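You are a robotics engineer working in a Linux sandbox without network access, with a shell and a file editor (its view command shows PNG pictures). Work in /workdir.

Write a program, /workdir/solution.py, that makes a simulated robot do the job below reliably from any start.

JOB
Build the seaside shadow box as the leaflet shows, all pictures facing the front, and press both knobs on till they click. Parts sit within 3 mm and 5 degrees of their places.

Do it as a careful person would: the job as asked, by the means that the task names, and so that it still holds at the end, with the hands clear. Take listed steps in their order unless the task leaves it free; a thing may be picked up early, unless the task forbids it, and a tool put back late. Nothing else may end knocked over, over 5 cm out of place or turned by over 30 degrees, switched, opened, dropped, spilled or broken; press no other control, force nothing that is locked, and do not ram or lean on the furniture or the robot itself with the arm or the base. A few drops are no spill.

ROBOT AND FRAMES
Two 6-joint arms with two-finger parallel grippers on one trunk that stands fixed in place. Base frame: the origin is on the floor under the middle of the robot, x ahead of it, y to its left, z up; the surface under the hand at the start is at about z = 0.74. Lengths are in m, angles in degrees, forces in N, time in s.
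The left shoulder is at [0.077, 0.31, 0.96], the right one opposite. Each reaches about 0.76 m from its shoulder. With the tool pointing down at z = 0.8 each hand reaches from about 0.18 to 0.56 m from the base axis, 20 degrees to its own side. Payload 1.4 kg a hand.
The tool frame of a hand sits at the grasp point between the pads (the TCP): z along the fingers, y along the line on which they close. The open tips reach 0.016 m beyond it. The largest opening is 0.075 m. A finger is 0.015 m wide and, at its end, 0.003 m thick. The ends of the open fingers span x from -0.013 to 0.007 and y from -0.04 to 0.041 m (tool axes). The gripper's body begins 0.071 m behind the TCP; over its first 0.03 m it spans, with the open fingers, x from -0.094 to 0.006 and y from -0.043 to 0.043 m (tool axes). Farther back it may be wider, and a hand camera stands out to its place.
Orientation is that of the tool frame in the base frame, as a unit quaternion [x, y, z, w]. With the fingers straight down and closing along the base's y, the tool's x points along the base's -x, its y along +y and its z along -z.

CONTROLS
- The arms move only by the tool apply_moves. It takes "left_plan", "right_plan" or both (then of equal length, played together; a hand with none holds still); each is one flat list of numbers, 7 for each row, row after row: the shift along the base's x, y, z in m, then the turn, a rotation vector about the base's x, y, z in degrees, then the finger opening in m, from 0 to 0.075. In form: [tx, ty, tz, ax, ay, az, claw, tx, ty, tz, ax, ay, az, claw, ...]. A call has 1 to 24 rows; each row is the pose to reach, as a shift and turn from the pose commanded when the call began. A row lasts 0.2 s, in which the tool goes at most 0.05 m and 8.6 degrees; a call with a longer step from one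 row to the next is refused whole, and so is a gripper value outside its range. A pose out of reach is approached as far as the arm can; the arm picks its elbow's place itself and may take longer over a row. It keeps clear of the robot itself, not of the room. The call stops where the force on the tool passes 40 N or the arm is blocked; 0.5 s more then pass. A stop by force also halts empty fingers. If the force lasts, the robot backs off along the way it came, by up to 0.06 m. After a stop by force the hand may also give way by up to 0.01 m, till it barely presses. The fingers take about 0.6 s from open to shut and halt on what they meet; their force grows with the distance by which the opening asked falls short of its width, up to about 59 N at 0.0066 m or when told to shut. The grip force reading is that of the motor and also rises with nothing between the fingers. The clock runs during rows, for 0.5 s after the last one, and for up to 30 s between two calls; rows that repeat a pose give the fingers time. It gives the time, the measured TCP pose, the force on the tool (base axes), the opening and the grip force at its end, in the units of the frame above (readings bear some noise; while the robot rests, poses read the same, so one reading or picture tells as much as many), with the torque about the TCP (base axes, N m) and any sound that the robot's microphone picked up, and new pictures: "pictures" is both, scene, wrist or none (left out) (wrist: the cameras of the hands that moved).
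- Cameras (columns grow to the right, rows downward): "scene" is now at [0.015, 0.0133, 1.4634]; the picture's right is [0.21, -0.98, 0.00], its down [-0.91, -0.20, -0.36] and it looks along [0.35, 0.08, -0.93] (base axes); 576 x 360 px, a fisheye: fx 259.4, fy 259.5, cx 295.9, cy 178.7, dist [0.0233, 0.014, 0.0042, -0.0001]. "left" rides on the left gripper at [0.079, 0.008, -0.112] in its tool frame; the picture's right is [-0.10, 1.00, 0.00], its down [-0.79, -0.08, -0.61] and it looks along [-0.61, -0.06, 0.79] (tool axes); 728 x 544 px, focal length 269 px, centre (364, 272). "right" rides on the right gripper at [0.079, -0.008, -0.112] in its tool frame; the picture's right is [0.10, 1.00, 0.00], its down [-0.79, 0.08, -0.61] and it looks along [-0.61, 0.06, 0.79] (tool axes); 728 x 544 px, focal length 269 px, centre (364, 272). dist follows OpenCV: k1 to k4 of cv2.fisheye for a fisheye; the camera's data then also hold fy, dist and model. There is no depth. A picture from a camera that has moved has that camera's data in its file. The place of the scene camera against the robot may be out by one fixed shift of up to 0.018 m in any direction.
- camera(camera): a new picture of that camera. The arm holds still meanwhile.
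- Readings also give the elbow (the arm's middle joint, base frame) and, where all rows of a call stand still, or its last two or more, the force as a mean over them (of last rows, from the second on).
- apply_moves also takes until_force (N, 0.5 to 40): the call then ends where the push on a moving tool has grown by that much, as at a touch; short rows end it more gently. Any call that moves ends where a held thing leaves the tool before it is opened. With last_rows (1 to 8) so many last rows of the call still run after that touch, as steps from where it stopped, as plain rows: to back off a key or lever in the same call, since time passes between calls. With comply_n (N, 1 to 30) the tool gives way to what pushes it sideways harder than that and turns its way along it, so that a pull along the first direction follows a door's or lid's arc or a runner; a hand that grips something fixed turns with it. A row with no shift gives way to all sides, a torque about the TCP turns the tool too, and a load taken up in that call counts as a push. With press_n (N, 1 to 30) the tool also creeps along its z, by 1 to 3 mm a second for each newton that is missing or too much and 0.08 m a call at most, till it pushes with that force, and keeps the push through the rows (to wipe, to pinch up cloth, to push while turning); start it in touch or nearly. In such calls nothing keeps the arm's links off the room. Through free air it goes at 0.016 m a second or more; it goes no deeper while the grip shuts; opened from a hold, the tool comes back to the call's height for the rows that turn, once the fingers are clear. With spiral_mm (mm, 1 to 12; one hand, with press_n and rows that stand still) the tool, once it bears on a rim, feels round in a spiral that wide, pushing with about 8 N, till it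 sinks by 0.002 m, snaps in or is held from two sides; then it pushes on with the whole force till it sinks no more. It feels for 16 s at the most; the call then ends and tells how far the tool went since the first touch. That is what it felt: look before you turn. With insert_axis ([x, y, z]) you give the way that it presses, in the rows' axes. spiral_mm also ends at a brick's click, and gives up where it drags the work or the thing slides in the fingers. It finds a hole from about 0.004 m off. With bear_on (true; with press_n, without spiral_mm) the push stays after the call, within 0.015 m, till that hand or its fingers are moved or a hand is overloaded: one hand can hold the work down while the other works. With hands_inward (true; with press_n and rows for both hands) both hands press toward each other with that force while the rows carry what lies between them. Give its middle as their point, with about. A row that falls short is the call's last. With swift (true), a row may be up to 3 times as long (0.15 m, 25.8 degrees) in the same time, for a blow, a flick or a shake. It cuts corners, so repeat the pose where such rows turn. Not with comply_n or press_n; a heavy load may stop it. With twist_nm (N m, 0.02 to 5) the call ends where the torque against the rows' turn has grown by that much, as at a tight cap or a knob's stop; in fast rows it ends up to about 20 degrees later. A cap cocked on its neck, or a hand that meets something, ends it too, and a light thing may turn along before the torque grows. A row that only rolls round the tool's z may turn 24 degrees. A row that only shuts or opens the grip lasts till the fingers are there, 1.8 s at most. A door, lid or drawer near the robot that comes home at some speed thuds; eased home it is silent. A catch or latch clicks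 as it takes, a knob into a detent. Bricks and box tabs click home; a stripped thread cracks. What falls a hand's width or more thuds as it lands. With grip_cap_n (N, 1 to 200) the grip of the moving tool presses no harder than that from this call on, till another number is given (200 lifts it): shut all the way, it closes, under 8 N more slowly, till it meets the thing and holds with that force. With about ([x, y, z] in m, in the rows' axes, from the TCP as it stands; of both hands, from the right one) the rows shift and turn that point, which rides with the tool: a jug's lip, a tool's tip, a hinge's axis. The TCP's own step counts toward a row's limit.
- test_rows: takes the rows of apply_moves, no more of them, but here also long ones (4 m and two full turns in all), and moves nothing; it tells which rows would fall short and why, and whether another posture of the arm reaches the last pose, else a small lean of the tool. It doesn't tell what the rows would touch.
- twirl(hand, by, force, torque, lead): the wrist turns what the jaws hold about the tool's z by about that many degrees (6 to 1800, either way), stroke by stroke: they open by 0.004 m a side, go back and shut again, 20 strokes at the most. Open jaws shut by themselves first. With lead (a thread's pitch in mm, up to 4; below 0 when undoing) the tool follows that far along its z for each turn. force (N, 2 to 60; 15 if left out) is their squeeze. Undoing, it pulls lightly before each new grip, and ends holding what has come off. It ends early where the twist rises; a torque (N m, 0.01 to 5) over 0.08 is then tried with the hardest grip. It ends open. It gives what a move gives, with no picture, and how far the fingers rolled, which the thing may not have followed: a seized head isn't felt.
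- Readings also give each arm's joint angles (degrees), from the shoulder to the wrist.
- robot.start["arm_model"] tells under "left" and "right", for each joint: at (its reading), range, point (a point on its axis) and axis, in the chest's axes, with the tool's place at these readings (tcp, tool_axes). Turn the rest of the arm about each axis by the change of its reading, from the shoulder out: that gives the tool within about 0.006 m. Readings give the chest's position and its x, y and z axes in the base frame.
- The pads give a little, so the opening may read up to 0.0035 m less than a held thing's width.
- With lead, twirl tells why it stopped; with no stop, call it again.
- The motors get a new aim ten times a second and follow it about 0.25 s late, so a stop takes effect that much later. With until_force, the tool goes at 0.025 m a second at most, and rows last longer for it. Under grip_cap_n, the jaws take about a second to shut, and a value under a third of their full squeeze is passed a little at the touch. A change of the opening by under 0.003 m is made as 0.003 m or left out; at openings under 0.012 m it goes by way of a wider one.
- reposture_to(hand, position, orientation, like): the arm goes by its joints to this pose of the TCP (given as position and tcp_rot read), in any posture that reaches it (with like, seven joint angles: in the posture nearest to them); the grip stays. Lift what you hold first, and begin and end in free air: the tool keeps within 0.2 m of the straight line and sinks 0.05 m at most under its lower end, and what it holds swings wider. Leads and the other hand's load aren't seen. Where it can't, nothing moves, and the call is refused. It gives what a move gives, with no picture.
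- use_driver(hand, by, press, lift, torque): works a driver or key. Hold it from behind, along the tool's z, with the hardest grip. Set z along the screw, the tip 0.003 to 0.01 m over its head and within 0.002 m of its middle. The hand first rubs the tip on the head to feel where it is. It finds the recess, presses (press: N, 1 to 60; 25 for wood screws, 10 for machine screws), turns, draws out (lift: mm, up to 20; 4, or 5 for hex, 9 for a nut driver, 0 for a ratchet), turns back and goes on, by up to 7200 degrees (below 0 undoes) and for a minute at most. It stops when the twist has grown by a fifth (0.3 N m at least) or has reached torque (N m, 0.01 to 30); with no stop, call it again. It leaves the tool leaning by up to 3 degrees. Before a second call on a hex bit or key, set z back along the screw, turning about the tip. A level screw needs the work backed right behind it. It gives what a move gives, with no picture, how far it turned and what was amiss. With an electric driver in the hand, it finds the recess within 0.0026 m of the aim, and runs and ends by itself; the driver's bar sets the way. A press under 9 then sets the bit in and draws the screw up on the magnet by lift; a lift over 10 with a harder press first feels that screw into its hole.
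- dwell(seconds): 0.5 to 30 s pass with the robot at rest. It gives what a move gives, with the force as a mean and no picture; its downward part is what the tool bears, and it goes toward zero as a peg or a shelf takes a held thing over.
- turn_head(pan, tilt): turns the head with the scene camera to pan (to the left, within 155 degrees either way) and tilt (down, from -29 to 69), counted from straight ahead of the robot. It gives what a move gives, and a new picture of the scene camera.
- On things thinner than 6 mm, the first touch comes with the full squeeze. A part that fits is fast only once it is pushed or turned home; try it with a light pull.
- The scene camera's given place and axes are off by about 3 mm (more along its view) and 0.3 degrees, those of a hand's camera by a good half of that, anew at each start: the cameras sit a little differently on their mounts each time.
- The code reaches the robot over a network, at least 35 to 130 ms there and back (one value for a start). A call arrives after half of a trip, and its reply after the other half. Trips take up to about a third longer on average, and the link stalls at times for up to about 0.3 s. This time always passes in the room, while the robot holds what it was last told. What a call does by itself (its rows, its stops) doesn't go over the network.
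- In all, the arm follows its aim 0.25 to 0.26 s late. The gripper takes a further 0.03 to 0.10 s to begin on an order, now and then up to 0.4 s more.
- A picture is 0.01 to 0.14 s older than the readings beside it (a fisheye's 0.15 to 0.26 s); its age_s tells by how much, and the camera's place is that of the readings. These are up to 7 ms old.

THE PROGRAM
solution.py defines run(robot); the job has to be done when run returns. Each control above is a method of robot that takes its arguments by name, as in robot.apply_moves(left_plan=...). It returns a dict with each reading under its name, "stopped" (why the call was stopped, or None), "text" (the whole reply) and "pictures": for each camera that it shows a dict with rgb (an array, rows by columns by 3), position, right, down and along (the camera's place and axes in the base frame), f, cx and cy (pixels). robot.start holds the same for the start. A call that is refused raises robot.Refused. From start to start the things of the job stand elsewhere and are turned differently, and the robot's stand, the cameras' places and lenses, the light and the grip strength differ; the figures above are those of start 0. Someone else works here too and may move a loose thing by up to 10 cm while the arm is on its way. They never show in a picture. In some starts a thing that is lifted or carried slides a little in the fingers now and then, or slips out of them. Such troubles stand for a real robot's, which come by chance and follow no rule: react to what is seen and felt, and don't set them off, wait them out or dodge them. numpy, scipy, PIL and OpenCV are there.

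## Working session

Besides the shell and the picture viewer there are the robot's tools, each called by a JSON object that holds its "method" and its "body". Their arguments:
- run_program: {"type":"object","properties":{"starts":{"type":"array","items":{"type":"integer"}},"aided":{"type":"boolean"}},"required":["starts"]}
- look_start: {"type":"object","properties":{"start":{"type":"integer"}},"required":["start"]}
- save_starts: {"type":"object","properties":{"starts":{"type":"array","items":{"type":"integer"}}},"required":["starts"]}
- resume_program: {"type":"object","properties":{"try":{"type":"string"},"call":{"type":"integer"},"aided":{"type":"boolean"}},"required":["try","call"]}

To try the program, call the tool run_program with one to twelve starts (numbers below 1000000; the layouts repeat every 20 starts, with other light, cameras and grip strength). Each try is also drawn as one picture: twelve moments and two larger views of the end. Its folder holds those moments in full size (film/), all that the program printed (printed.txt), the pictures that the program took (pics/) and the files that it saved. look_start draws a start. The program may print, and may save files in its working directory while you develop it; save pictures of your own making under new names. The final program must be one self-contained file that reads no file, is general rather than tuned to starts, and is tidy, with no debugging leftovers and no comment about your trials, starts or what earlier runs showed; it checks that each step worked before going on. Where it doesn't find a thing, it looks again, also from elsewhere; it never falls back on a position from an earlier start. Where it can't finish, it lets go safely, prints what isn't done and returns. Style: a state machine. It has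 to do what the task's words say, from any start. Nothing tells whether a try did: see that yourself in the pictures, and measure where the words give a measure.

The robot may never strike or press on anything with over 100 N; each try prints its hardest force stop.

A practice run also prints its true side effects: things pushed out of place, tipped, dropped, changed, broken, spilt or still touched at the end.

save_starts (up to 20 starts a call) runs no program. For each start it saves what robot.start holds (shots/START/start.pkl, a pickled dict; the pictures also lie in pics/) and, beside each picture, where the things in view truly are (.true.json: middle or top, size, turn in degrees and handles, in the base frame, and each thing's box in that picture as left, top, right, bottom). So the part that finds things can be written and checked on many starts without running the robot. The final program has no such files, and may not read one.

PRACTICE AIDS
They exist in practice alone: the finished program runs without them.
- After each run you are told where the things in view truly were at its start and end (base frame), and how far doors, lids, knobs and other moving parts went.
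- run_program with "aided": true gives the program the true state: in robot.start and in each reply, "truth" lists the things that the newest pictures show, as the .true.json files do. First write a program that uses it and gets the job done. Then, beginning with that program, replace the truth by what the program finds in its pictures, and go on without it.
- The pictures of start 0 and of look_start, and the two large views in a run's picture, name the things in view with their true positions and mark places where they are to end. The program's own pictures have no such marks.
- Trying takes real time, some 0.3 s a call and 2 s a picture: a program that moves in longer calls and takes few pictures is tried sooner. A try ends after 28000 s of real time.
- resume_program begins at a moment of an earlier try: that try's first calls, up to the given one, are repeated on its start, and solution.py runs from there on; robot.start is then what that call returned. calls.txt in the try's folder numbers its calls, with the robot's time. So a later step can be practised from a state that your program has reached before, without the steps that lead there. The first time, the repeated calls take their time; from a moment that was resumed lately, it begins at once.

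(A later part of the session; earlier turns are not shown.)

```bash
cd /workdir && cat src/65_kit.py; cat dev/dbg.py dev/drop.py dev/collect.py
```

```text
# ---------------------------------------------------------------------------
# The things of the job, and the ways to hold them
# ---------------------------------------------------------------------------
PINCH = np.array([1.4 * MM, 0, FINGER_TIP])


def at(x, y, z=0.0, yaw=0.0):
    """A level pose, given in mm and degrees."""
    return shift(x * MM, y * MM, z * MM) @ turn("z", yaw)


def grips_at(place, offsets=(0,), leans=(0,), yaws=(0, 180)):
    """Tool poses that pinch across a place's y, each with how awkward it is. The fingertips reach down to the place."""
    return [(place @ at(offset, 0, 5.2 * abs(np.sin(np.radians(lean))), yaw) @ turn("y", lean) @ DOWN @ shift(*-PINCH),
             0.09 * abs(lean) + 0.1 * abs(offset)) for offset in offsets for lean in leans for yaw in yaws]


def edge_holds(spans):
    """Ways to hold a plate across its edges, from either face, each as grip, awkwardness and width."""
    return [(grip, awkward + 6 / depth, width * MM)
            for (x, z, angle, width), face, depth in itertools.product(spans, (90, -90), (4, 1.5))
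            for grip, awkward in grips_at(at(x, 0, z) @ turn("y", angle) @ turn("x", face) @ at(0, 0, -depth),
                                          leans=(0, 15, -15, 30, -30))]


class Part(Thing):
    """A thing to be built in.

    seat is its pose in the box, and turns are the yaws under which it looks the same. entry is how far
    above the seat it meets its socket, grooves or pins, depth how deep it stands in its holder, and short
    how far above the seat it may seem to stop when it is down.
    crowns are the grips, right at its top, for setting it upright once it stands in the box.
    """

    def __init__(self, name, mesh, side, grips, thickness, seat, entry, depth=0.0, turns=(0,), short=2.0):
        super().__init__(name, mesh, None, np.eye(4))
        self.side, self.seat, self.turns = side, seat, [turn("z", yaw) for yaw in turns]
        self.thickness, self.entry, self.depth, self.short = np.multiply((thickness, entry, depth, short), MM)
        self.height, self.sole = mesh.packed().corners[:, 2].max(), mesh.corners[mesh.corners[:, 2] < 0.1 * MM]
        self.middle = (mesh.corners.min(0) + mesh.corners.max(0)) / 2
        self.skin = np.pad(mesh.skin(), ((0, 0), (0, 1)))
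        self.tolerance = sigmas((0.6, 0.5, 2.0), (1.0, 0.7, min(np.degrees(MM / np.ptp(self.skin[:, 0])), 2)))
        body, own = hand_probes(0), Obstacles([(mesh, np.eye(4))])
        self.grips = [(grip, cost) for grip, cost in grips if own.clearance(grip, body[body[:, 3] > 0]) > 0.012]
        self.upright, self.board, self.holder, self.crowns = depth > 0, None, None, []
        self.makeshifts, self.clasp = edge_holds(SPANS.get(name, ())), None

    def girth(self):
        """How far it keeps the fingers apart, as it is held now."""
        return self.clasp or self.thickness

    def lift(self, grip):
        """How far the hand has to rise from a grip to be clear of it, or to have drawn it out of its holder."""
        return max(self.height - apply(grip, PINCH)[2], self.depth) + 0.016

    def sway(self):
        """How far its top is off because it leans on what it stands in."""
        return self.height * np.radians(tilt(self.local))


IN_SLOT = sigmas((0.25, 0.2, 0.15), (1.0, 0.15, 0.3))
LOOSE = sigmas((10, 10, 6), (5, 5, 8))


class Kit:
    """Everything on the table. The parts are listed in the leaflet's order."""

    def __init__(self, belief):
        self.belief, self.parts = belief, []
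        self.box, self.leaflet = self.add("box", box_mesh()), self.add("leaflet", leaflet_mesh())
        leans = (0, 15, -15, 30, -30, 45, -45)
        slots = [(holder, length, 9.5) for _, length, holder, _, _, _ in CUTOUTS.values()]
        slots += [(holder, 100, HOLDER_DEPTH) for holder in SIDE_HOLDERS]
        long_slots = [(holder, 152, HOLDER_DEPTH) for holder in (SKY_HOLDER, PANE_HOLDER)]
        self.boards = {"left": self.add("cutout board", board_mesh(slots)),
                       "right": self.add("panel board", board_mesh(long_slots, RAILS))}

        for name, (mesh, _, holder, socket, height, offsets) in CUTOUTS.items():
            grips = grips_at(at(0, 0, height), offsets, leans[:5])
            cutout = Part(name, mesh, "left", grips, 4, at(*socket, FLOOR_TOP), SOCKET_DEPTH, 9.5)
            cutout.crowns = grips_at(at(0, 0, max(height, cutout.height / MM - 14)), offsets, leans[:5])
            self.stand(cutout, holder)
        self.cutouts = list(self.parts)
        grooves, grips = POST_TOP - FLOOR_TOP, grips_at(at(0, 0, 66), (0, 15, -15), leans, (0,))
        for name, x, holder in zip(("left side panel", "right side panel"), (-82.4, 82.4), SIDE_HOLDERS):
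            seat = at(x, 0, FLOOR_TOP, 90)
            self.stand(Part(name, side_mesh(), "left", grips, 4, seat, grooves, HOLDER_DEPTH, (0, 180), 5), holder)
        self.striped = self.parts[-2:]
        grips = grips_at(at(0, 0, 67), (0, 15, -15, 35, -35), leans)
        for name, mesh, y, holder in (("sky", sky_mesh(), 56.4, SKY_HOLDER), ("pane", pane_mesh(), -56.4, PANE_HOLDER)):
            self.stand(Part(name, mesh, "right", grips, 4, at(0, y, FLOOR_TOP), grooves, HOLDER_DEPTH, short=5), holder)
        self.pane = self.parts[-1]
        self.lid = Part("top frame", lid_mesh(), "right", grips_at(at(0, 0, 11), (0, 12, -12), leans[:5], (0,)), 14,
                        at(0, 0, POST_TOP), PIN_TOP - POST_TOP, turns=(0, 180))
        lid_top = POST_TOP + LID_THICKNESS
        grips = [(grip, awkward + height / 2) for height in (4, 8)
                 for grip, awkward in grips_at(at(0, 0, height), (0,), leans[:5], (0, 15))]
        self.knobs = [Part(name, knob_mesh(), "right", grips, 18, at(*pin, lid_top), PIN_TOP - lid_top,
                           turns=range(0, 360, 30), short=5.5) for name, pin in zip(("front knob", "back knob"), PINS)]
        self.parts += [belief.add(part, LOOSE) for part in (self.lid, *self.knobs)]
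        for part in (self.lid, *self.knobs):
            part.board = self.boards["right"]
        self.unknown = [*self.boards.values(), self.box, self.leaflet, self.lid, *self.knobs]

        posts = [at(80 * x, 54 * y, POST_TOP - 16, yaw) for x, y in rectangle(-1, 1, -1, 1) for yaw in (0, 90)]
        rails = [at(x, y, BOARD_TOP + 3, 90) for x in RAILS for y in (-35, -85)]
        self.handles = {self.box: [(post, 16 * MM) for post in posts],
                        self.boards["left"]: [(at(*holder, BOARD_TOP + 3), 10.7 * MM) for holder, _, _ in slots],
                        self.boards["right"]: [(rail, 8 * MM) for rail in rails]}

    def add(self, name, mesh):
        return self.belief.add(Thing(name, mesh, None, np.eye(4)), LOOSE)

    def stand(self, part, holder):
        part.board, part.holder = self.boards[part.side], at(*holder, BOARD_TOP)
        part.parent, part.local = part.board, part.holder
        self.parts.append(self.belief.add(part, IN_SLOT))

    def with_riders(self, thing):
        return [thing] + [part for part in self.parts if part is not thing and part.rides_on(thing)]

    def things(self):
        """The things whose places are known."""
        return [thing for thing in (self.box, *self.boards.values(), self.leaflet, *self.parts)
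                if not any(thing.rides_on(other) for other in self.unknown)]

    def level(self, place):
        """The height of the surface, board or table, at a place."""
        for board in self.boards.values():
            if self.lies_on(board, place):
                return TABLE_Z + BOARD_TOP * MM
        return TABLE_Z

    def lies_on(self, board, place):
        known = board in self.boards.values() and board not in self.unknown
        return known and np.abs(apply(inverse(board.pose()), place)[:2]).max() < 0.14

    def nearest(self, place):
        """The box or board that is nearest to a place."""
        return min((self.box, *self.boards.values()),
                   key=lambda thing: (not self.lies_on(thing, place), np.linalg.norm(thing.pose()[:3, 3] - place)))

    def loose(self):
        """The parts that lie about by themselves."""
        return [part for part in self.parts if part.parent is None and part not in self.unknown]

    def seek(self, view, thing, middle, distance):
        """Searches a picture for a thing within a distance of a place. Tells whether it was found."""
        things, upright = self.with_riders(thing), turn("z", -90)
        others = [other for other in self.things() if other not in things]
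        if thing in self.knobs:
            spots = [spot for spot in view.red_spots(TABLE_Z + 0.018, 0.018)
                     if np.hypot(*(spot - middle)[:2]) < distance and not self.crowded(spot, others)]
            guesses, reach, sigma = [shift(*spot[:2], self.level(spot)) for spot in spots], 0.005, flat(4, 0.1)
        else:
            if thing is self.lid:
                yaws, z, sigma = range(0, 180, 12), TABLE_Z + 0.012, LOOSE
            else:
                yaws, z, sigma = range(0, 360, 12) if thing is self.box else range(-15, 16, 5), TABLE_Z, flat(10, 8)
                if thing is self.box and thing not in self.unknown:
                    yaws = heading(thing.pose()) + 90 + np.arange(-48, 49, 8)
            spots = np.arange(-int(distance / 0.18), int(distance / 0.18) + 1) * 0.2
            guesses = [shift(middle[0], middle[1] + y, z) @ turn("z", yaw) @ upright for yaw in yaws for y in spots]
            reach = min(distance, 0.17)
        found = view.search(things, guesses, reach, sigma, others).seen
        if found and thing in self.unknown:
            self.unknown.remove(thing)
        return found

    def seek_unknown(self, view):
        """Searches a picture for the things whose places are unknown: first the boards, then the rest near them."""
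        left, right = self.boards.values()
        for board, y in ((left, 0.25), (right, -0.33)):
            if board in self.unknown:
                self.seek(view, board, np.array([0.41, y, TABLE_Z]), 0.2)
        if left not in self.unknown and right not in self.unknown:
            middle, tray = (left.pose()[:3, 3] + right.pose()[:3, 3]) / 2, right.pose()[:3, 3]
            places = {self.box: (middle, 0.2), self.leaflet: (middle + (0.2, 0, 0), 0.17), self.lid: (tray, 0.2)}
            for thing, (place, distance) in {**places, **dict.fromkeys(self.knobs, (tray, 0.3))}.items():
                if thing in self.unknown:
                    self.seek(view, thing, place, distance)

    def stances(self, plate, dropped):
        """Poses in which a plate may have come to rest below a pose: flat any way round, or else turned but little."""
        step = 0.9 / plate.mesh.size()
        angles = [*itertools.product(np.arange(0, 360, step), (90, -90)),
                  *itertools.product(np.arange(-28, 29, step), (0, 25, -25, 50, -50, 70, -70, 112, -112))]
        for offset, (yaw, lean) in itertools.product(itertools.product((-0.06, 0, 0.06), repeat=2), angles):
            place = apply(dropped, plate.middle)[:2] + offset
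            T = turn("z", heading(dropped) + yaw) @ turn("x", lean) @ shift(*-plate.middle)
            yield shift(*place, self.level((*place, TABLE_Z)) - apply(T, plate.mesh.corners)[:, 2].min()) @ T

    def rummage(self, view, plate, dropped):
        """Searches a picture for a dropped plate. Tells whether it shows best where the last picture showed it."""
        belief, others, before = self.belief, self.things(), self.belief.state()
        novel = View(belief, view.picture, view.camera, view.screens)
        novel.explained = [other.item() for other in others]

        def scored(guess, distance, shrink):
            novel.ground = SLATE if self.level(apply(guess, plate.middle)) > TABLE_Z else None
            return novel.slid([plate], guess, distance, shrink)

        def fitted(guess):
            belief.restore(before)
            for _ in range(2 * (guess is not None)):
                belief.put(plate, None, guess, sigmas(8, 12))
                view.study([plate], others, 3)
                guess = plate.pose()
                belief.restore(before)
                belief.put(plate, None, guess, sigmas(8, 12))
            match = view.study([plate], others, None if guess is None else 0)[plate]
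            turned = gap(plate.pose(), dropped)[1] / 180
            merit = scored(plate.pose(), 0.001, 1)[0] * match.share * match.clear * np.sqrt(match.count)
            return merit * (1 - 0.2 * turned), belief.state()

        guesses = self.stances(plate, dropped)
        for distance, shrink, keep in ((0.04, 2, 60), (0.008, 1, 60)):
            ranked = sorted((scored(guess, distance, shrink) for guess in guesses), key=lambda pair: -pair[0])
            guesses = [guess for _, guess in ranked[:keep]]
        distinct = [plate.board.pose() @ plate.holder, self.box.pose() @ plate.seat]
        for guess in guesses:
            if len(distinct) < 12 and not any(within(guess, other, 0.01, 8) for other in distinct):
                distinct.append(guess)
        former, best = fitted(None), max(map(fitted, distinct), key=by_first)
        confirmed = former[0] > max(0.75 * best[0], 3)
        belief.restore(former[1] if confirmed else best[1])
        return confirmed

    def file_plate(self, plate):
        """A plate that has been found again may have sunk back into its holder, or into its seat."""
        self.unknown.remove(plate)
        for base, local in ((plate.board, plate.holder), (self.box, plate.seat)):
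            if any(within(plate.pose(), base.pose() @ local @ turned, 4 * MM, 7) for turned in plate.turns):
                self.belief.put(plate, base, local, IN_SLOT)

    def crowded(self, spot, others):
        """Whether a red patch there belongs to another knob or to a cutout."""
        return any(np.hypot(*(spot - thing.pose()[:3, 3])[:2]) < (0.012 if thing in self.knobs else 0.05)
                   for thing in others if thing in self.knobs + self.cutouts)




# ---- development logging (not part of the final program) ----
import pickle, time, traceback
np.set_printoptions(precision=1, suppress=True, linewidth=200)
LOG = open("log.txt", "w"); SNAPS = []; CALLS = [0]; TRUTH = {}; T0 = time.time(); STATES = []
def log(*a):
    LOG.write("%4d %4.0f " % (CALLS[0], time.time() - T0) + " ".join(str(x) for x in a) + "\n"); LOG.flush()
def f3(v, k=1000, n=1): return "(" + " ".join("%.*f" % (n, x * k) for x in v) + ")"
def f6(s): return f3(s[:3]) + f3(np.degrees(s[3:]), 1)
TNAME = {"box": "shadow box frame", "surf": "surf cutout", "beach huts": "beach hut cutout", "boat": "boat cutout", "wave": "wave cutout", "pier": "pier cutout", "lighthouse": "lighthouse cutout", "big wheel": "big wheel cutout", "left side panel": "striped side panel", "right side panel": "striped side panel", "sky": "sky panel", "pane": "clear pane", "front knob": "corner knob", "back knob": "corner knob"}
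def vs_truth(thing):
    c = [t for t in TRUTH.get("now", []) if t["name"] == TNAME.get(thing.name, thing.name)]
    if not c: return ""
    k = thing.mesh.packed().corners; p = apply(thing.pose(), (k.min(0) + k.max(0)) / 2)
    t = min(c, key=lambda t: np.linalg.norm(p - t["centre"]))
    return "err" + f3(p - t["centre"], 1000, 0) + " y%.1f t%.0f/%d" % (wrap(heading(thing.pose()) - t["yaw"], 180), tilt(thing.pose()), t["tilt"])
class Spy:
    def __init__(s, robot): s.r = robot; s.start = robot.start; s.Refused = robot.Refused
    def __getattr__(s, name):
        f = getattr(s.r, name)
        def call(**k):
            rep = f(**k); CALLS[0] += 1
            if "left_contact_force" in rep: TRUTH["reply"] = {k: v for k, v in rep.items() if k != "pictures"}
            if rep.get("pictures") and "truth" in rep: TRUTH["now"] = rep["truth"]
            extra = [l for l in rep.get("text", "").split("\n") if not l.startswith(("left_", "right_", "time", "chest", "head", "left joints", "right joints", "stops so", "taken"))]
            if any(extra): log("   TEXT", extra)
            if rep.get("pictures"): TRUTH["shot"] = {c: {k: v for k, v in p.items() if k != "rgb"} for c, p in rep["pictures"].items()}
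            return rep
        return call
def snapshot(job):
    b = job.belief; idx = {id(t): i for i, t in enumerate(b.things)}
    return dict(spread=b.spread.copy(), things=[{k: (idx.get(id(v)) if k == "parent" else v) for k, v in vars(t).items() if k in ("parent", "local", "offsets", "reading", "angles", "places", "slopes")} for t in b.things],
                unknown=[idx[id(t)] for t in job.kit.unknown], eyes=[a.side for a in job.eyes], borrowed={idx[id(t)]: v for t, v in job.borrowed.items()}, holders={idx[id(p)]: p.holder for p in job.kit.parts}, fitting=job.fitting and (job.fitting.arm.side, idx[id(job.fitting.part)], idx[id(job.fitting.base)], job.fitting.seat, job.fitting.entry, job.fitting.hover), todo=[idx[id(t)] for t in job.todo], homes={idx[id(t)]: v for t, v in job.plan.homes.items()},
                arms={s: {k: v for k, v in vars(a).items() if k in ("mount", "command", "opening", "width", "sag", "friction", "clicks")} for s, a in job.arms.items()},
                job={k: v for k, v in vars(job).items() if isinstance(v, (int, float, tuple, np.ndarray, str)) or v is None}, mover=idx.get(id(job.mover)), part=idx.get(id(job.part)), pinched=[idx[id(t)] for t in job.pinched], call=CALLS[0])
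def unsnap(job, s):
    b = job.belief; b.spread = s["spread"].copy()
    for t, v in zip(b.things, s["things"]):
        vars(t).update(v); t.parent = None if v["parent"] is None else b.things[v["parent"]]
    job.eyes = [job.arms[k] for k in s["eyes"]]; job.borrowed = {b.things[i]: v for i, v in s["borrowed"].items()}
    for i, v in s["holders"].items(): b.things[i].holder = v
    f = s["fitting"]
    job.kit.unknown[:] = [b.things[i] for i in s["unknown"]]; job.todo = [b.things[i] for i in s["todo"]]
    job.plan.homes = {b.things[i]: v for i, v in s["homes"].items()}
    for k, a in job.arms.items(): vars(a).update(s["arms"][k])
    vars(job).update(s["job"]); job.mover = None if s["mover"] is None else b.things[s["mover"]]
    job.part = None if s.get("part") is None else b.things[s["part"]]; job.pinched = [b.things[i] for i in s.get("pinched", [])]
    job.fitting = f and Fitting(job.arms[f[0]], b.things[f[1]], b.things[f[2]], *f[3:])
def wrap_method(cls, name, after=None, before=None):
    f = getattr(cls, name)
    def g(self, *a, **k):
        c = before(self, *a, **k) if before else None
        r = f(self, *a, **k)
        if after: after(self, r, c, *a, **k)
        return r
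    g.__name__ = name; setattr(cls, name, g)
JOB = []
def post_snap(job, view, c, *a):
    s = snapshot(job); s.update(shot=TRUTH.get("shot"), steps=[], truth=TRUTH.get("now")); SNAPS.append(s)
wrap_method(Crew, "snap", post_snap); wrap_method(Crew, "overview", post_snap)
def relative(view, t): return inverse(view.camera.parent.pose()) @ t.pose() if view.camera.parent else t.pose()
def who(view): return "look#%d%s" % (len(SNAPS) - 1, list(SNAPS[-1]["shot"])[0][0].upper())
STUDIES = []
wrap_method(Crew, "study", lambda j, m, c, *a, **k: STUDIES.append(m))
def pre_locate(job, view, anchor, without=None):
    STUDIES.clear(); SNAPS[-1]["steps"].append(("locate", anchor.name, without and without.name)); return relative(view, anchor), view.doubt(anchor)
def post_locate(job, r, c, view, t, without=None):
    m = STUDIES[-1]
    log("  " + who(view), t.name, "" if r else "LOST", "/".join("%d:%.2f:%.2f" % (x[t].count, x[t].share, overall(x)) for x in STUDIES), "d%.1f" % c[1], f6(step_of(inverse(c[0]) @ relative(view, t))), vs_truth(t),
        "BAD:" + ",".join("%s %d:%.2f" % (o.name, x.count, x.share) for o, x in m.items() if x.missing) if any(x.missing for x in m.values()) else "")
wrap_method(Crew, "locate", post_locate, pre_locate)
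def pre_spot(job, view, t):
    SNAPS[-1]["steps"].append(("spot", t.name)); return relative(view, t), view.doubt(t)
def state_of(j):
    f = j.fitting
    return f6(step_of(inverse(f.base.pose() @ f.seat) @ f.part.pose())) if f and j.todo and f.part is j.todo[0] else ""
def post_spot(job, m, c, view, t):
    log("    spot", t.name, "%d:%.2f d%.1f" % (m.count, m.share, c[1]), f6(step_of(inverse(c[0]) @ relative(view, t))), vs_truth(t), "=>", state_of(job))
wrap_method(Crew, "spot", post_spot, pre_spot)
wrap_method(Kit, "seek", lambda s, r, c, view, thing, *a: log("  seek", thing.name, r, f3(thing.pose()[:3, 3], 1, 3), "%.0f" % heading(thing.pose()), vs_truth(thing)))
def post_settle(a, r, c, goal, point, *x, **k): log("  settle", CALLS[0] - c[0], c[1], "->", f6(a.error(goal, point)[0]))
wrap_method(Arm, "settle", post_settle, lambda a, goal, point, *x, **k: (CALLS[0], f6(a.error(goal, point)[0])))
def forces(a):
    r = TRUTH["reply"]; return "F" + f3(r.get(a.side + "_mean force", r[a.side + "_contact_force"]), 1) + " T" + f3(r[a.side + "_wrist_torque"], 1, 2)
wrap_method(Arm, "jaws", lambda a, r, c, *x, **k: log("  jaws %.1f" % (a.width * 1000), f6(step_of(inverse(c) @ a.pose())), forces(a)), lambda a, *x, **k: a.pose())
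wrap_method(Arm, "push", lambda a, r, c, g, p, *x: log("   push", x, state_of(JOB[0]), forces(a)))
wrap_method(Arm, "relax", lambda a, r, c: log("   relax", state_of(JOB[0]), forces(a)))
wrap_method(Arm, "glide", lambda a, r, c, poses, **k: log("  glide", f6(a.error(poses[-1], (0, 0, 0))[0]), "w%.1f" % (a.width * 1000), forces(a)))
wrap_method(Arm, "step_to", lambda a, r, c, *x, **k: k.get("free") is False and log("   down", state_of(JOB[0]), forces(a)))
DRIVES = []
wrap_method(Arm, "drive", lambda a, r, c, path, **k: DRIVES.append(dict(side=a.side, start=c[0], goal=path[-1], n=len(path), end=a.joints.angles, cmd=a.chain.solve(a.command)[0], sag=c[1], friction=c[2], free=k.get("free", True))), lambda a, *x, **k: (a.joints.angles, a.sag, a.friction))
wrap_method(Crew, "find_fingers", lambda j, r, c, a, v: log("  fingers", r, f6(step_of(inverse(a.mount) @ a.camera.local))))
wrap_method(Crew, "reach", lambda j, r, c, a, goal, *x: log("  reach", a.side, f3(goal[:3, 3], 1, 3), *([f6(a.error(goal, (0, 0, 0))[0]), "q", f3(a.joints.angles, 1, 0), "off", f3(a.joints.offsets, 1), "w%.1f" % (a.width * 1000)] if r else ["NO WAY"])))
wrap_method(Fitting, "lower", lambda f, r, c, o: log("  lowered", o, "h%.1f" % (f.height() * 1000)))
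def pre_lean(job, view, t):
    SNAPS[-1]["steps"].append(("fit_lean", t.name))
wrap_method(Crew, "fit_lean", lambda j, r, c, v, t: log("    lean", t.name, f6(step_of(inverse(t.seat) @ t.local)), vs_truth(t)), pre_lean)
wrap_method(Arm, "__init__", lambda a, r, c, *x: setattr(a, "mount", a.camera.local))
wrap_method(Arm, "tow", lambda a, r, c, track, held, sole: log("  towed", f6(step_of(inverse(track[-1]) @ a.pose() @ inverse(held)))))
def pre_state(name):
    def f(j):
        s = snapshot(j); s["state"] = name; STATES.append(s); p = j.todo[0] if j.todo else None; x = ""
        if name == "pick": x = "x%.0f lean%.0f yaw%.0f" % (apply(j.grip, PINCH)[0] * 1000, np.degrees(np.arcsin(j.grip[2, 0])), heading(j.grip))
        if name == "drag": x = "%s %s %.0f -> %s %.0f" % (j.mover.name, f3(j.mover.pose()[:2, 3], 1, 3), heading(j.mover.pose()), f3(j.goal[:2, 3], 1, 3), heading(j.goal))
        if name == "insert": x = "in hand " + f6(step_of(shift(*-PINCH) @ p.local @ j.grip @ shift(*PINCH))) + " eyes %d" % len(j.eyes)
        if name == "pick": p = j.part
        if name not in ("choose", "prepare"): log("STATE", name, p.name if p else "", x)
        if STOP_AT and (name, p.name if p else "") == STOP_AT: raise KeyboardInterrupt
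    return f
STOP_AT = None; RESUME = None
for n in [n for n in "survey calibrate choose arrange prepare make_way drag pick carry put_back insert press poke release inspect review straighten tidy give_up recover".split() if hasattr(Job, n)]:
    wrap_method(Job, n, None, pre_state(n))
_init = Trouble.__init__
def _t(self, *a): _init(self, *a); log("TROUBLE", *a)
Trouble.__init__ = _t
def run(robot):
    spy = Spy(robot)
    if RESUME:
        spy.start = pickle.loads(__import__("base64").b64decode(RESUME))["start"]
        for p in spy.start["pictures"].values(): p["rgb"] = np.zeros((544, 728, 3), np.uint8)
    job = Job(spy); JOB.append(job)
    try:
        if RESUME:
            s = pickle.loads(__import__("base64").b64decode(RESUME)); unsnap(job, s); CALLS[0] = s["call"]
            job.survey = lambda: getattr(job, s["state"])
        job.run()
    except KeyboardInterrupt: pass
    except Exception: log(traceback.format_exc()); print(traceback.format_exc()[-600:])
    finally:
        log("END todo", [p.name for p in job.todo]); print("left:", len(job.todo), "real %.0f s" % (time.time() - T0))
        pickle.dump(dict(drives=DRIVES, looks=SNAPS, states=STATES, start={k: v for k, v in spy.start.items() if k != "pictures"}), open("snaps.pkl", "wb"))


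# ---- development: fault injection (opens the fingers during a carry) ----
RNG = np.random.default_rng(); ARMED = []; OPEN_LAST = [0]; DROPPED = []
DROP_PARTS = lambda job, part: part.upright
_getattr = Spy.__getattr__
def _spy(s, name):
    f = _getattr(s, name)
    def call(**k):
        if name == "apply_moves" and OPEN_LAST[0]:
            key = next(x for x in k if x.endswith("_plan")); plan = np.reshape(k[key], (-1, 7)); plan[-OPEN_LAST[0]:, 6] = 0.012
            k[key] = plan.ravel().tolist(); OPEN_LAST[0] = 0
        return f(**k)
    return call
Spy.__getattr__ = _spy
_send = Arm.send
def _send2(arm, commands, *a, **k):
    if ARMED and arm is ARMED[0] and len(commands) > 3:
        ARMED.clear(); share = RNG.uniform(0.1, 0.85); n = max(3, int(share * len(commands)))
        if n > 12: _send(arm, commands[:n - 6], rest=0); commands, n = commands[n - 6:], 6
        OPEN_LAST[0] = 2
        _send(arm, commands[:n], rest=0); arm.note(arm.robot.dwell(seconds=1.0))
        part = JOB[0].held(); log("DROP", part.name, "share %.2f" % share, f3(part.pose()[:3, 3], 1, 3)); DROPPED.append(part)
        raise Trouble("injected drop")
    return _send(arm, commands, *a, **k)
Arm.send = _send2
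_carry = Job.carry
def _carry2(job):
    part = job.held()
    if part not in DROPPED and DROP_PARTS(job, part): ARMED[:] = [job.arms[part.side]]
    return _carry(job)
Job.carry = _carry2
def truth_of(part):
    c = [t for t in TRUTH.get("now", []) if t["name"] == TNAME.get(part.name, part.name)]
    return min(c, key=lambda t: np.linalg.norm(part.pose()[:2, 3] - t["centre"][:2]) - (t["tilt"] > 10), default=None)

_survey = Job.survey
def _survey2(job):
    part = DROPPED[-1] if DROPPED else None
    if part not in job.todo:
        held_back = [p for p in job.kit.unknown if p in DROPPED]
        if held_back: raise KeyboardInterrupt
        return _survey(job)
    job.park(*job.arms.values())
    view = job.overview(0, 58); t = truth_of(part); log("FELL", part.name, t)
    if t and t["centre"][2] > 0.7:
        arm = job.arms["left" if t["centre"][1] > -0.1 else "right"]
        if job.visit(arm, job.plan.overlooks(arm, (*t["centre"][:2], TABLE_Z), 0.3, 0.95)):
            job.look(arm, job.kit.nearest(np.array(t["centre"]))); log("SHOT", part.name, len(SNAPS) - 1)
    job.todo.remove(part); job.states = job.troubles = 0
    if part is job.kit.pane: raise KeyboardInterrupt
    return job.choose
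Job.survey = _survey2
Job.review = lambda job: (setattr(job, "shaken", False), job.choose)[1]
```

```bash
cd /workdir && cat src/60_arm.py
```

```text
# ---------------------------------------------------------------------------
# Moving an arm
# ---------------------------------------------------------------------------
class Trouble(Exception):
    """A step did not work out."""


class Obstacles:
    """The bounding boxes of some (mesh, pose) items."""
    FAR = 0.04

    def __init__(self, items):
        solids = [(inverse(T @ middle), half) for mesh, T in items for middle, half in mesh.solids]
        self.frames = np.array([frame for frame, _ in solids]).reshape(-1, 4, 4)
        self.halves = np.array([half for _, half in solids]).reshape(-1, 3)

    def distances(self, points, chosen=slice(None)):
        frames = self.frames[chosen]
        local = points @ frames[:, :3, :3].transpose(0, 2, 1) + frames[:, None, :3, 3]
        beyond = np.abs(local) - self.halves[chosen, None]
        return np.linalg.norm(np.maximum(beyond, 0), axis=2) + np.minimum(beyond.max(2), 0)

    def clearance(self, T, probes):
        """The least gap, up to FAR, between the boxes and balls (x, y, z, radius) given in the frame T."""
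        points = apply(T, probes[:, :3])
        low, high = points.min(0), points.max(0)
        frames = self.frames
        middles = -(frames[:, None, :3, 3] @ frames[:, :3, :3])[:, 0]
        extents = (self.halves[:, None] @ np.abs(frames[:, :3, :3]))[:, 0] + self.FAR + probes[:, 3].max()
        near = ((middles + extents > low) & (middles - extents < high)).all(1)
        return min((self.distances(points, near) - probes[:, 3]).min(initial=self.FAR), self.FAR)


class Arm:
    """One arm. All poses that it is given are true ones, as the belief has them."""
    OFFSETS = np.radians([0.5, 0.6, 0.6, 3, 2.5, 3.5])
    SLACK = sigmas(1.2, 0.35)
    FRICTION = np.array([0.13, 0.5, 0.2, 0.15, 0.24, 0.18])
    SCATTER, LEAST_STEP = np.radians([0.1, 0.14, 0.18, 0.16, 0.12, 0.13]), 0.06
    STIFFNESS, WIDEST = np.radians([80, 80, 80, 11, 10, 10]), 0.075

    def __init__(self, robot, belief, side):
        self.robot, self.belief, self.side, self.chain = robot, belief, side, Chain(robot.start, side)
        self.outward = 1 if side == "left" else -1
        self.berth = shift(0.186, 0.48 * self.outward, 0.99) @ turn("z", 55 * self.outward) @ DOWN
        self.shoulder = belief.add(Thing("shoulder", None, None, np.eye(4)), sigmas(25, 0.05))
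        self.joints = belief.add(Joints(self.chain, self.shoulder), self.OFFSETS)
        self.tool = belief.add(Thing("hand", None, self.joints, np.eye(4)), self.SLACK)
        # Whatever the joints' offsets, the position reads about right on the table ahead of the shoulder.
        self.joints.read(shift(0.38, 0.31 * self.outward, 0.8) @ DOWN)
        belief.tell(belief.slopes(self.joints)[:3], np.zeros(3), np.full(3, 2.5 * MM))
        self.clicks = 0
        self.note(robot.start)
        shot = robot.start["pictures"][side]
        self.lens, mount = hand_picture(shot).lens, inverse(self.joints.reading) @ camera_pose(shot)
        self.camera = belief.add(Thing("camera", None, self.tool, mount), sigmas(1.5, 0.2))
        self.command, self.opening = self.joints.reading, self.width
        self.friction, self.sag = self.FRICTION, np.zeros(6)

    def pose(self):
        return self.tool.pose()

    def items(self):
        return hand_items(self.pose(), self.width)

    def fingers(self):
        return Mesh().add(FINGER, shift(y=self.width / 2)).add(FINGER, MIRROR @ shift(y=self.width / 2))

    def links(self):
        """The forearm and the wrist, as rough bars."""
        bars, places = [], apply(self.shoulder.local, self.joints.places)
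        for a, b in zip(places[1:5], places[2:6]):
            length = np.linalg.norm(b - a)
            axis = np.cross((0, 0, 1), b - a)
            lean = rotation(axis / (np.linalg.norm(axis) + 1e-9) * np.arccos((b - a)[2] / length))
            bars.append((Mesh().block((-42, 42), (-42, 42), (-30, length / MM + 30), CHARCOAL), pose(a, lean)))
        return bars

    def balls(self, angles):
        """Balls (x, y, z, radius) that outline the arm from the elbow on, at these joint readings."""
        places = apply(self.shoulder.local, self.chain.forward(angles + self.joints.offsets)[1])
        spine, hand = np.vstack([np.linspace(places[2], places[3], 7), places[4:]]), hand_probes(self.opening)
        hand = np.vstack([hand[hand[:, 3] == 0][::5], hand[hand[:, 3] > 0]])
        return np.vstack([np.c_[spine, np.full(len(spine), 0.05)],
                          np.c_[apply(self.place(angles), hand[:, :3]), hand[:, 3]]])

    def holds(self, thickness):
        return self.opening == 0 and thickness - 3.6 * MM < self.width < thickness + 1.5 * MM

    def note(self, reply):
        """Takes in the readings of a reply. What was known of the arm's give fades as it moves."""
        side = self.side
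        reading = pose(reply[side + "_position"], Rotation.from_quat(reply[side + "_tcp_rot"]).as_matrix())
        distance, angle = gap(reading, self.joints.reading)
        travel = distance / 0.25 + angle / 60
        share = np.exp(-travel)
        self.tool.local = nudge(share * step_of(self.tool.local))
        self.belief.fade(self.tool, share, self.SLACK)
        self.belief.loosen(self.joints, self.OFFSETS * 0.03 * np.sqrt(travel))
        self.joints.read(reading)
        self.width = reply[side + "_width"]
        self.clicks += any(sound in reply["text"] for sound in ("snap", "click"))

    def solve(self, poses):
        """Joint readings at which the tool truly has these poses, and the degrees to spare."""
        return self.chain.solve(inverse(self.shoulder.local) @ poses @ inverse(self.tool.local), self.joints.offsets)

    def place(self, angles):
        """The tool's true pose at these joint readings."""
        return self.shoulder.local @ self.chain.forward(angles + self.joints.offsets)[0] @ self.tool.local

    def send(self, commands, opening=None, rest=1, pace=0.03, **options):
        """Plays commanded poses, with rows put between them as needed, and holds the last one. Gives the reply."""
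        self.opening = min(self.opening if opening is None else opening, self.WIDEST)
        rows = []
        for a, b in zip([self.command, *commands], commands):
            count = max(1, int(np.ceil(max(np.divide(gap(a, b), (pace, 6))))))
            rows += [blend(a, b, (k + 1) / count) for k in range(count)]
        rows += [rows[-1] if rows else self.command] * rest
        for first in range(0, len(rows), 22):
            chunk, origin = rows[first:first + 22], self.command
            plan = [[*(T[:3, 3] - origin[:3, 3]), *np.degrees(arc_between(origin, T)), self.opening] for T in chunk]
            reply = self.robot.apply_moves(**{self.side + "_plan": np.ravel(plan).tolist()}, **options)
            self.note(reply)
            self.command = chunk[-1]
            if reply["stopped"] or "out of reach" in reply["text"]:
                self.note(self.robot.dwell(seconds=1.0))
                self.command = self.aim(self.joints.angles)
                raise Trouble(f"the {self.side} arm was stopped: {reply['stopped'] or 'out of reach'}")
        return reply

    def eased(self, path):
        """A path of joint readings with more put between them where the elbow, nearly straight, has to go slowly."""
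        rows = []
        for a, b in zip([self.joints.angles, *path], path):
            rate = np.interp(min(a[2], b[2]), (30, 55), (2, 6))
            rows += list(np.linspace(a, b, 2 + int(abs(b[2] - a[2]) / rate))[1:])
        return rows

    def drive(self, path, free=True, lead=0.0, **options):
        """Goes through joint readings, commanding each joint ahead by a lead and by what its friction holds back.

        A joint that is to stay is commanded to the middle of its friction band. In free air, the
        error that remains tells how wide the bands are and where they lie.
        """
        reached, ways, commands = self.joints.angles, np.zeros(6), []
        for angles in self.eased(path):
            moving = np.abs(angles - reached) > self.LEAST_STEP
            ways = np.where(moving, np.sign(angles - reached), ways)
            reached = np.where(moving, angles, reached)
            commands.append(self.aim(reached + lead + ways * self.friction))
        self.send(commands, **options)
        if free:
            short = np.clip(reached - self.joints.angles, -1, 1)
            self.sag = np.clip(self.sag + 0.3 * short * ((ways != 0) | (np.abs(short) > 0.3)), -2.5, 2.5)
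            self.friction = np.clip(self.friction + 0.1 * np.clip(short, -0.4, 0.4) * ways,
                                    0.5 * self.FRICTION, 2 * self.FRICTION)

    def aim(self, angles):
        """The pose to command for these joint angles, given how the joints sag."""
        return self.chain.forward(np.clip(angles + self.sag, *(self.chain.limits + (0.5, -0.5)).T))[0]

    def lead(self, points, forces):
        """The degrees by which the soft joints are deflected when the hand exerts forces at points (base frame)."""
        here = self.pose()
        force, torque = np.sum(forces, 0), np.cross(np.subtract(points, here[:3, 3]), forces).sum(0)
        return self.joints.slopes.T @ np.r_[force @ here[:3, :3], torque @ here[:3, :3]] / self.STIFFNESS

    def glide(self, poses, pace=0.01, **options):
        """Goes straight from pose to pose."""
        path = []
        for a, b in zip([self.pose(), *poses], poses):
            count = max(1, int(np.ceil(max(np.divide(gap(a, b), (pace, 4))))))
            path += [blend(a, b, (k + 1) / count) for k in range(count)]
        self.drive(self.solve(path)[0], **options)

    def rise(self, height, **options):
        self.glide([shift(z=height) @ self.pose()], **options)

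    def error(self, goal, point):
        """The step that would bring a point of the tool to the goal, and that point's step for a radian of each joint.

        Both are given in level axes: along the fingers' faces, across them, and up.
        """
        here, along = self.pose(), np.cross(goal[:3, 1], (0, 0, 1))
        along /= np.linalg.norm(along)
        axes = np.array([along, np.cross((0, 0, 1), along), (0, 0, 1)])
        step = np.r_[axes @ (apply(goal, point) - apply(here, point)), axes @ arc_between(here, goal)]
        return step, adjoint(inverse(pose(apply(here, point), axes.T)) @ self.joints.pose()) @ self.joints.slopes

    def step_to(self, goal, point, tolerance, **options):
        """One small move toward the goal. As each joint that moves adds some scatter, only the useful ones do."""
        step, slopes = self.error(goal, point)
        step, slopes, best = step / tolerance, slopes / tolerance[:, None], (np.inf, None)
        for used in list(itertools.product((0, 1), repeat=6))[1:]:
            change = np.linalg.lstsq(slopes * used, step, rcond=None)[0]
            change *= np.degrees(np.abs(change)) > self.LEAST_STEP
            scatter = (slopes * self.SCATTER * (change != 0)) ** 2
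            cost = ((step - slopes @ change) ** 2).sum() + 0.5 * scatter.sum() + 1e3 * (not change.any())
            best = min(best, (cost, np.degrees(change)), key=by_first)
        self.drive([self.joints.angles + best[1]], **options)

    def settle(self, goal, point, tolerance, tries=8, **options):
        """Corrects the arm until a point of the tool is within a tolerance of where it would be at the goal."""
        for _ in range(tries):
            if (np.abs(self.error(goal, point)[0]) < tolerance).all():
                return
            self.step_to(goal, point, tolerance, **options)

    def push(self, goal, point, newtons, sway=0.0):
        """Presses a point of the tool straight down, by deflecting the joints from where they would be at a goal.

        With sway, a level force meanwhile winds outward to that many newtons, which works a caught part loose.
        """
        turns = np.linspace(0, 2, 15)[:15 * (sway > 0)]
        winding = sway * (0.4 + 0.3 * turns) * np.exp(2j * np.pi * turns)
        angles, commands = self.solve(goal)[0], []
        for level in (0, 0, *winding, 0):
            lead = self.lead([apply(self.pose(), point)], [(level.real, level.imag, -newtons)])
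            commands.append(self.aim(angles + lead + np.clip(lead, -self.friction, self.friction)))
        self.send(commands, rest=2, pace=0.015 if sway else 0.008)

    def tow(self, track, held, sole):
        """Slides a gripped thing along a track. The joints lead by what the friction under its sole takes."""
        newtons = 3.5
        for first in range(0, len(track) - 1, 4):
            leg = track[first:first + 5]
            feet, ways = apply(leg[0], sole), apply(leg[-1], sole) - apply(leg[0], sole)
            unit = self.lead(feet, ways / (np.linalg.norm(ways, axis=1)[:, None] + 0.3 * MM) / len(sole))
            goals = [shift(z=-2 * MM) @ T @ held for T in leg[1:]]
            self.glide(goals, pace=0.004, free=False, lead=newtons * unit)
            short, torques = self.solve(goals[-1])[0] - self.joints.angles, unit * self.STIFFNESS
            newtons = np.clip(newtons + 0.6 * short @ torques / (unit @ torques + 0.05), 1, 8)
        self.relax()

    def relax(self):
        """Stops pushing: the joints are commanded to where they are."""
        self.drive([self.joints.angles], free=False, pace=0.008)

    def jaws(self, opening):
        self.send([], opening, rest=4)

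    def exits(self, end, obstacles, probes, room):
        """Clear ways up and in from a pose, each as its cost, its joint readings and the gap at its far end."""
        radius = self.chain.radius(end)
        inward = self.chain.to_wrist(end) * (-1, -1, 0) / radius
        needed, found = min(obstacles.clearance(end, probes) - 1.5 * MM, room), []
        for lift, pull, power in itertools.product((0, 0.03, 0.06, 0.1, 0.15), (0, 0.04, 0.09), (2, 0.7)):
            if (power < 1 and not (lift and pull)) or pull > max(radius - 0.14, 0):
                continue
            shares = np.linspace(0, 1, 2 + int((lift + pull) / 0.015))
            steps = np.outer(shares ** power, inward * pull) + np.outer(shares, (0, 0, lift))
            path, spare = self.solve([shift(*step) @ end for step in steps])
            path = np.clip(path, *(self.chain.limits + (1, -1)).T)
            gaps = [obstacles.clearance(self.place(angles), probes) for angles in path]
            if min(gaps) >= needed:
                stretch = np.maximum(np.minimum(spare[0], (14, 3)) - spare.min(), 0) @ (0.012, 0.06)
                cost = lift + 1.3 * pull + 10 * max(room - gaps[-1], 0) + stretch
                found.append((cost, list(path), gaps[-1] - 1.5 * MM))
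        return found

    def routes(self, goal, obstacles, probes, room=0.022):
        """Clear ways to the goal, as joint readings, the shortest first. A way may rise and draw in at either end."""
        def crossing(a, b, gaps):
            ends = self.place(a), self.place(b)
            distance, angle = gap(*ends)
            path = np.linspace(a, b, 2 + int(max(distance / 0.02, angle / 5, np.abs(b - a).max() / 5)))
            for T in map(self.place, path):
                needed = min(room, *(near + 0.1 * gap(T, end)[0] for near, end in zip(gaps, ends)))
                if obstacles.clearance(T, probes) < needed:
                    return None
            return list(path)

        pairs = itertools.product(*(self.exits(end, obstacles, probes, room) for end in (self.pose(), goal)))
        for (_, first, near), (_, last, far) in sorted(pairs, key=lambda pair: pair[0][0] + pair[1][0]):
            middle = crossing(first[-1], last[-1], (near, far))
            if middle:
                yield first[1:] + middle + last[::-1]
```

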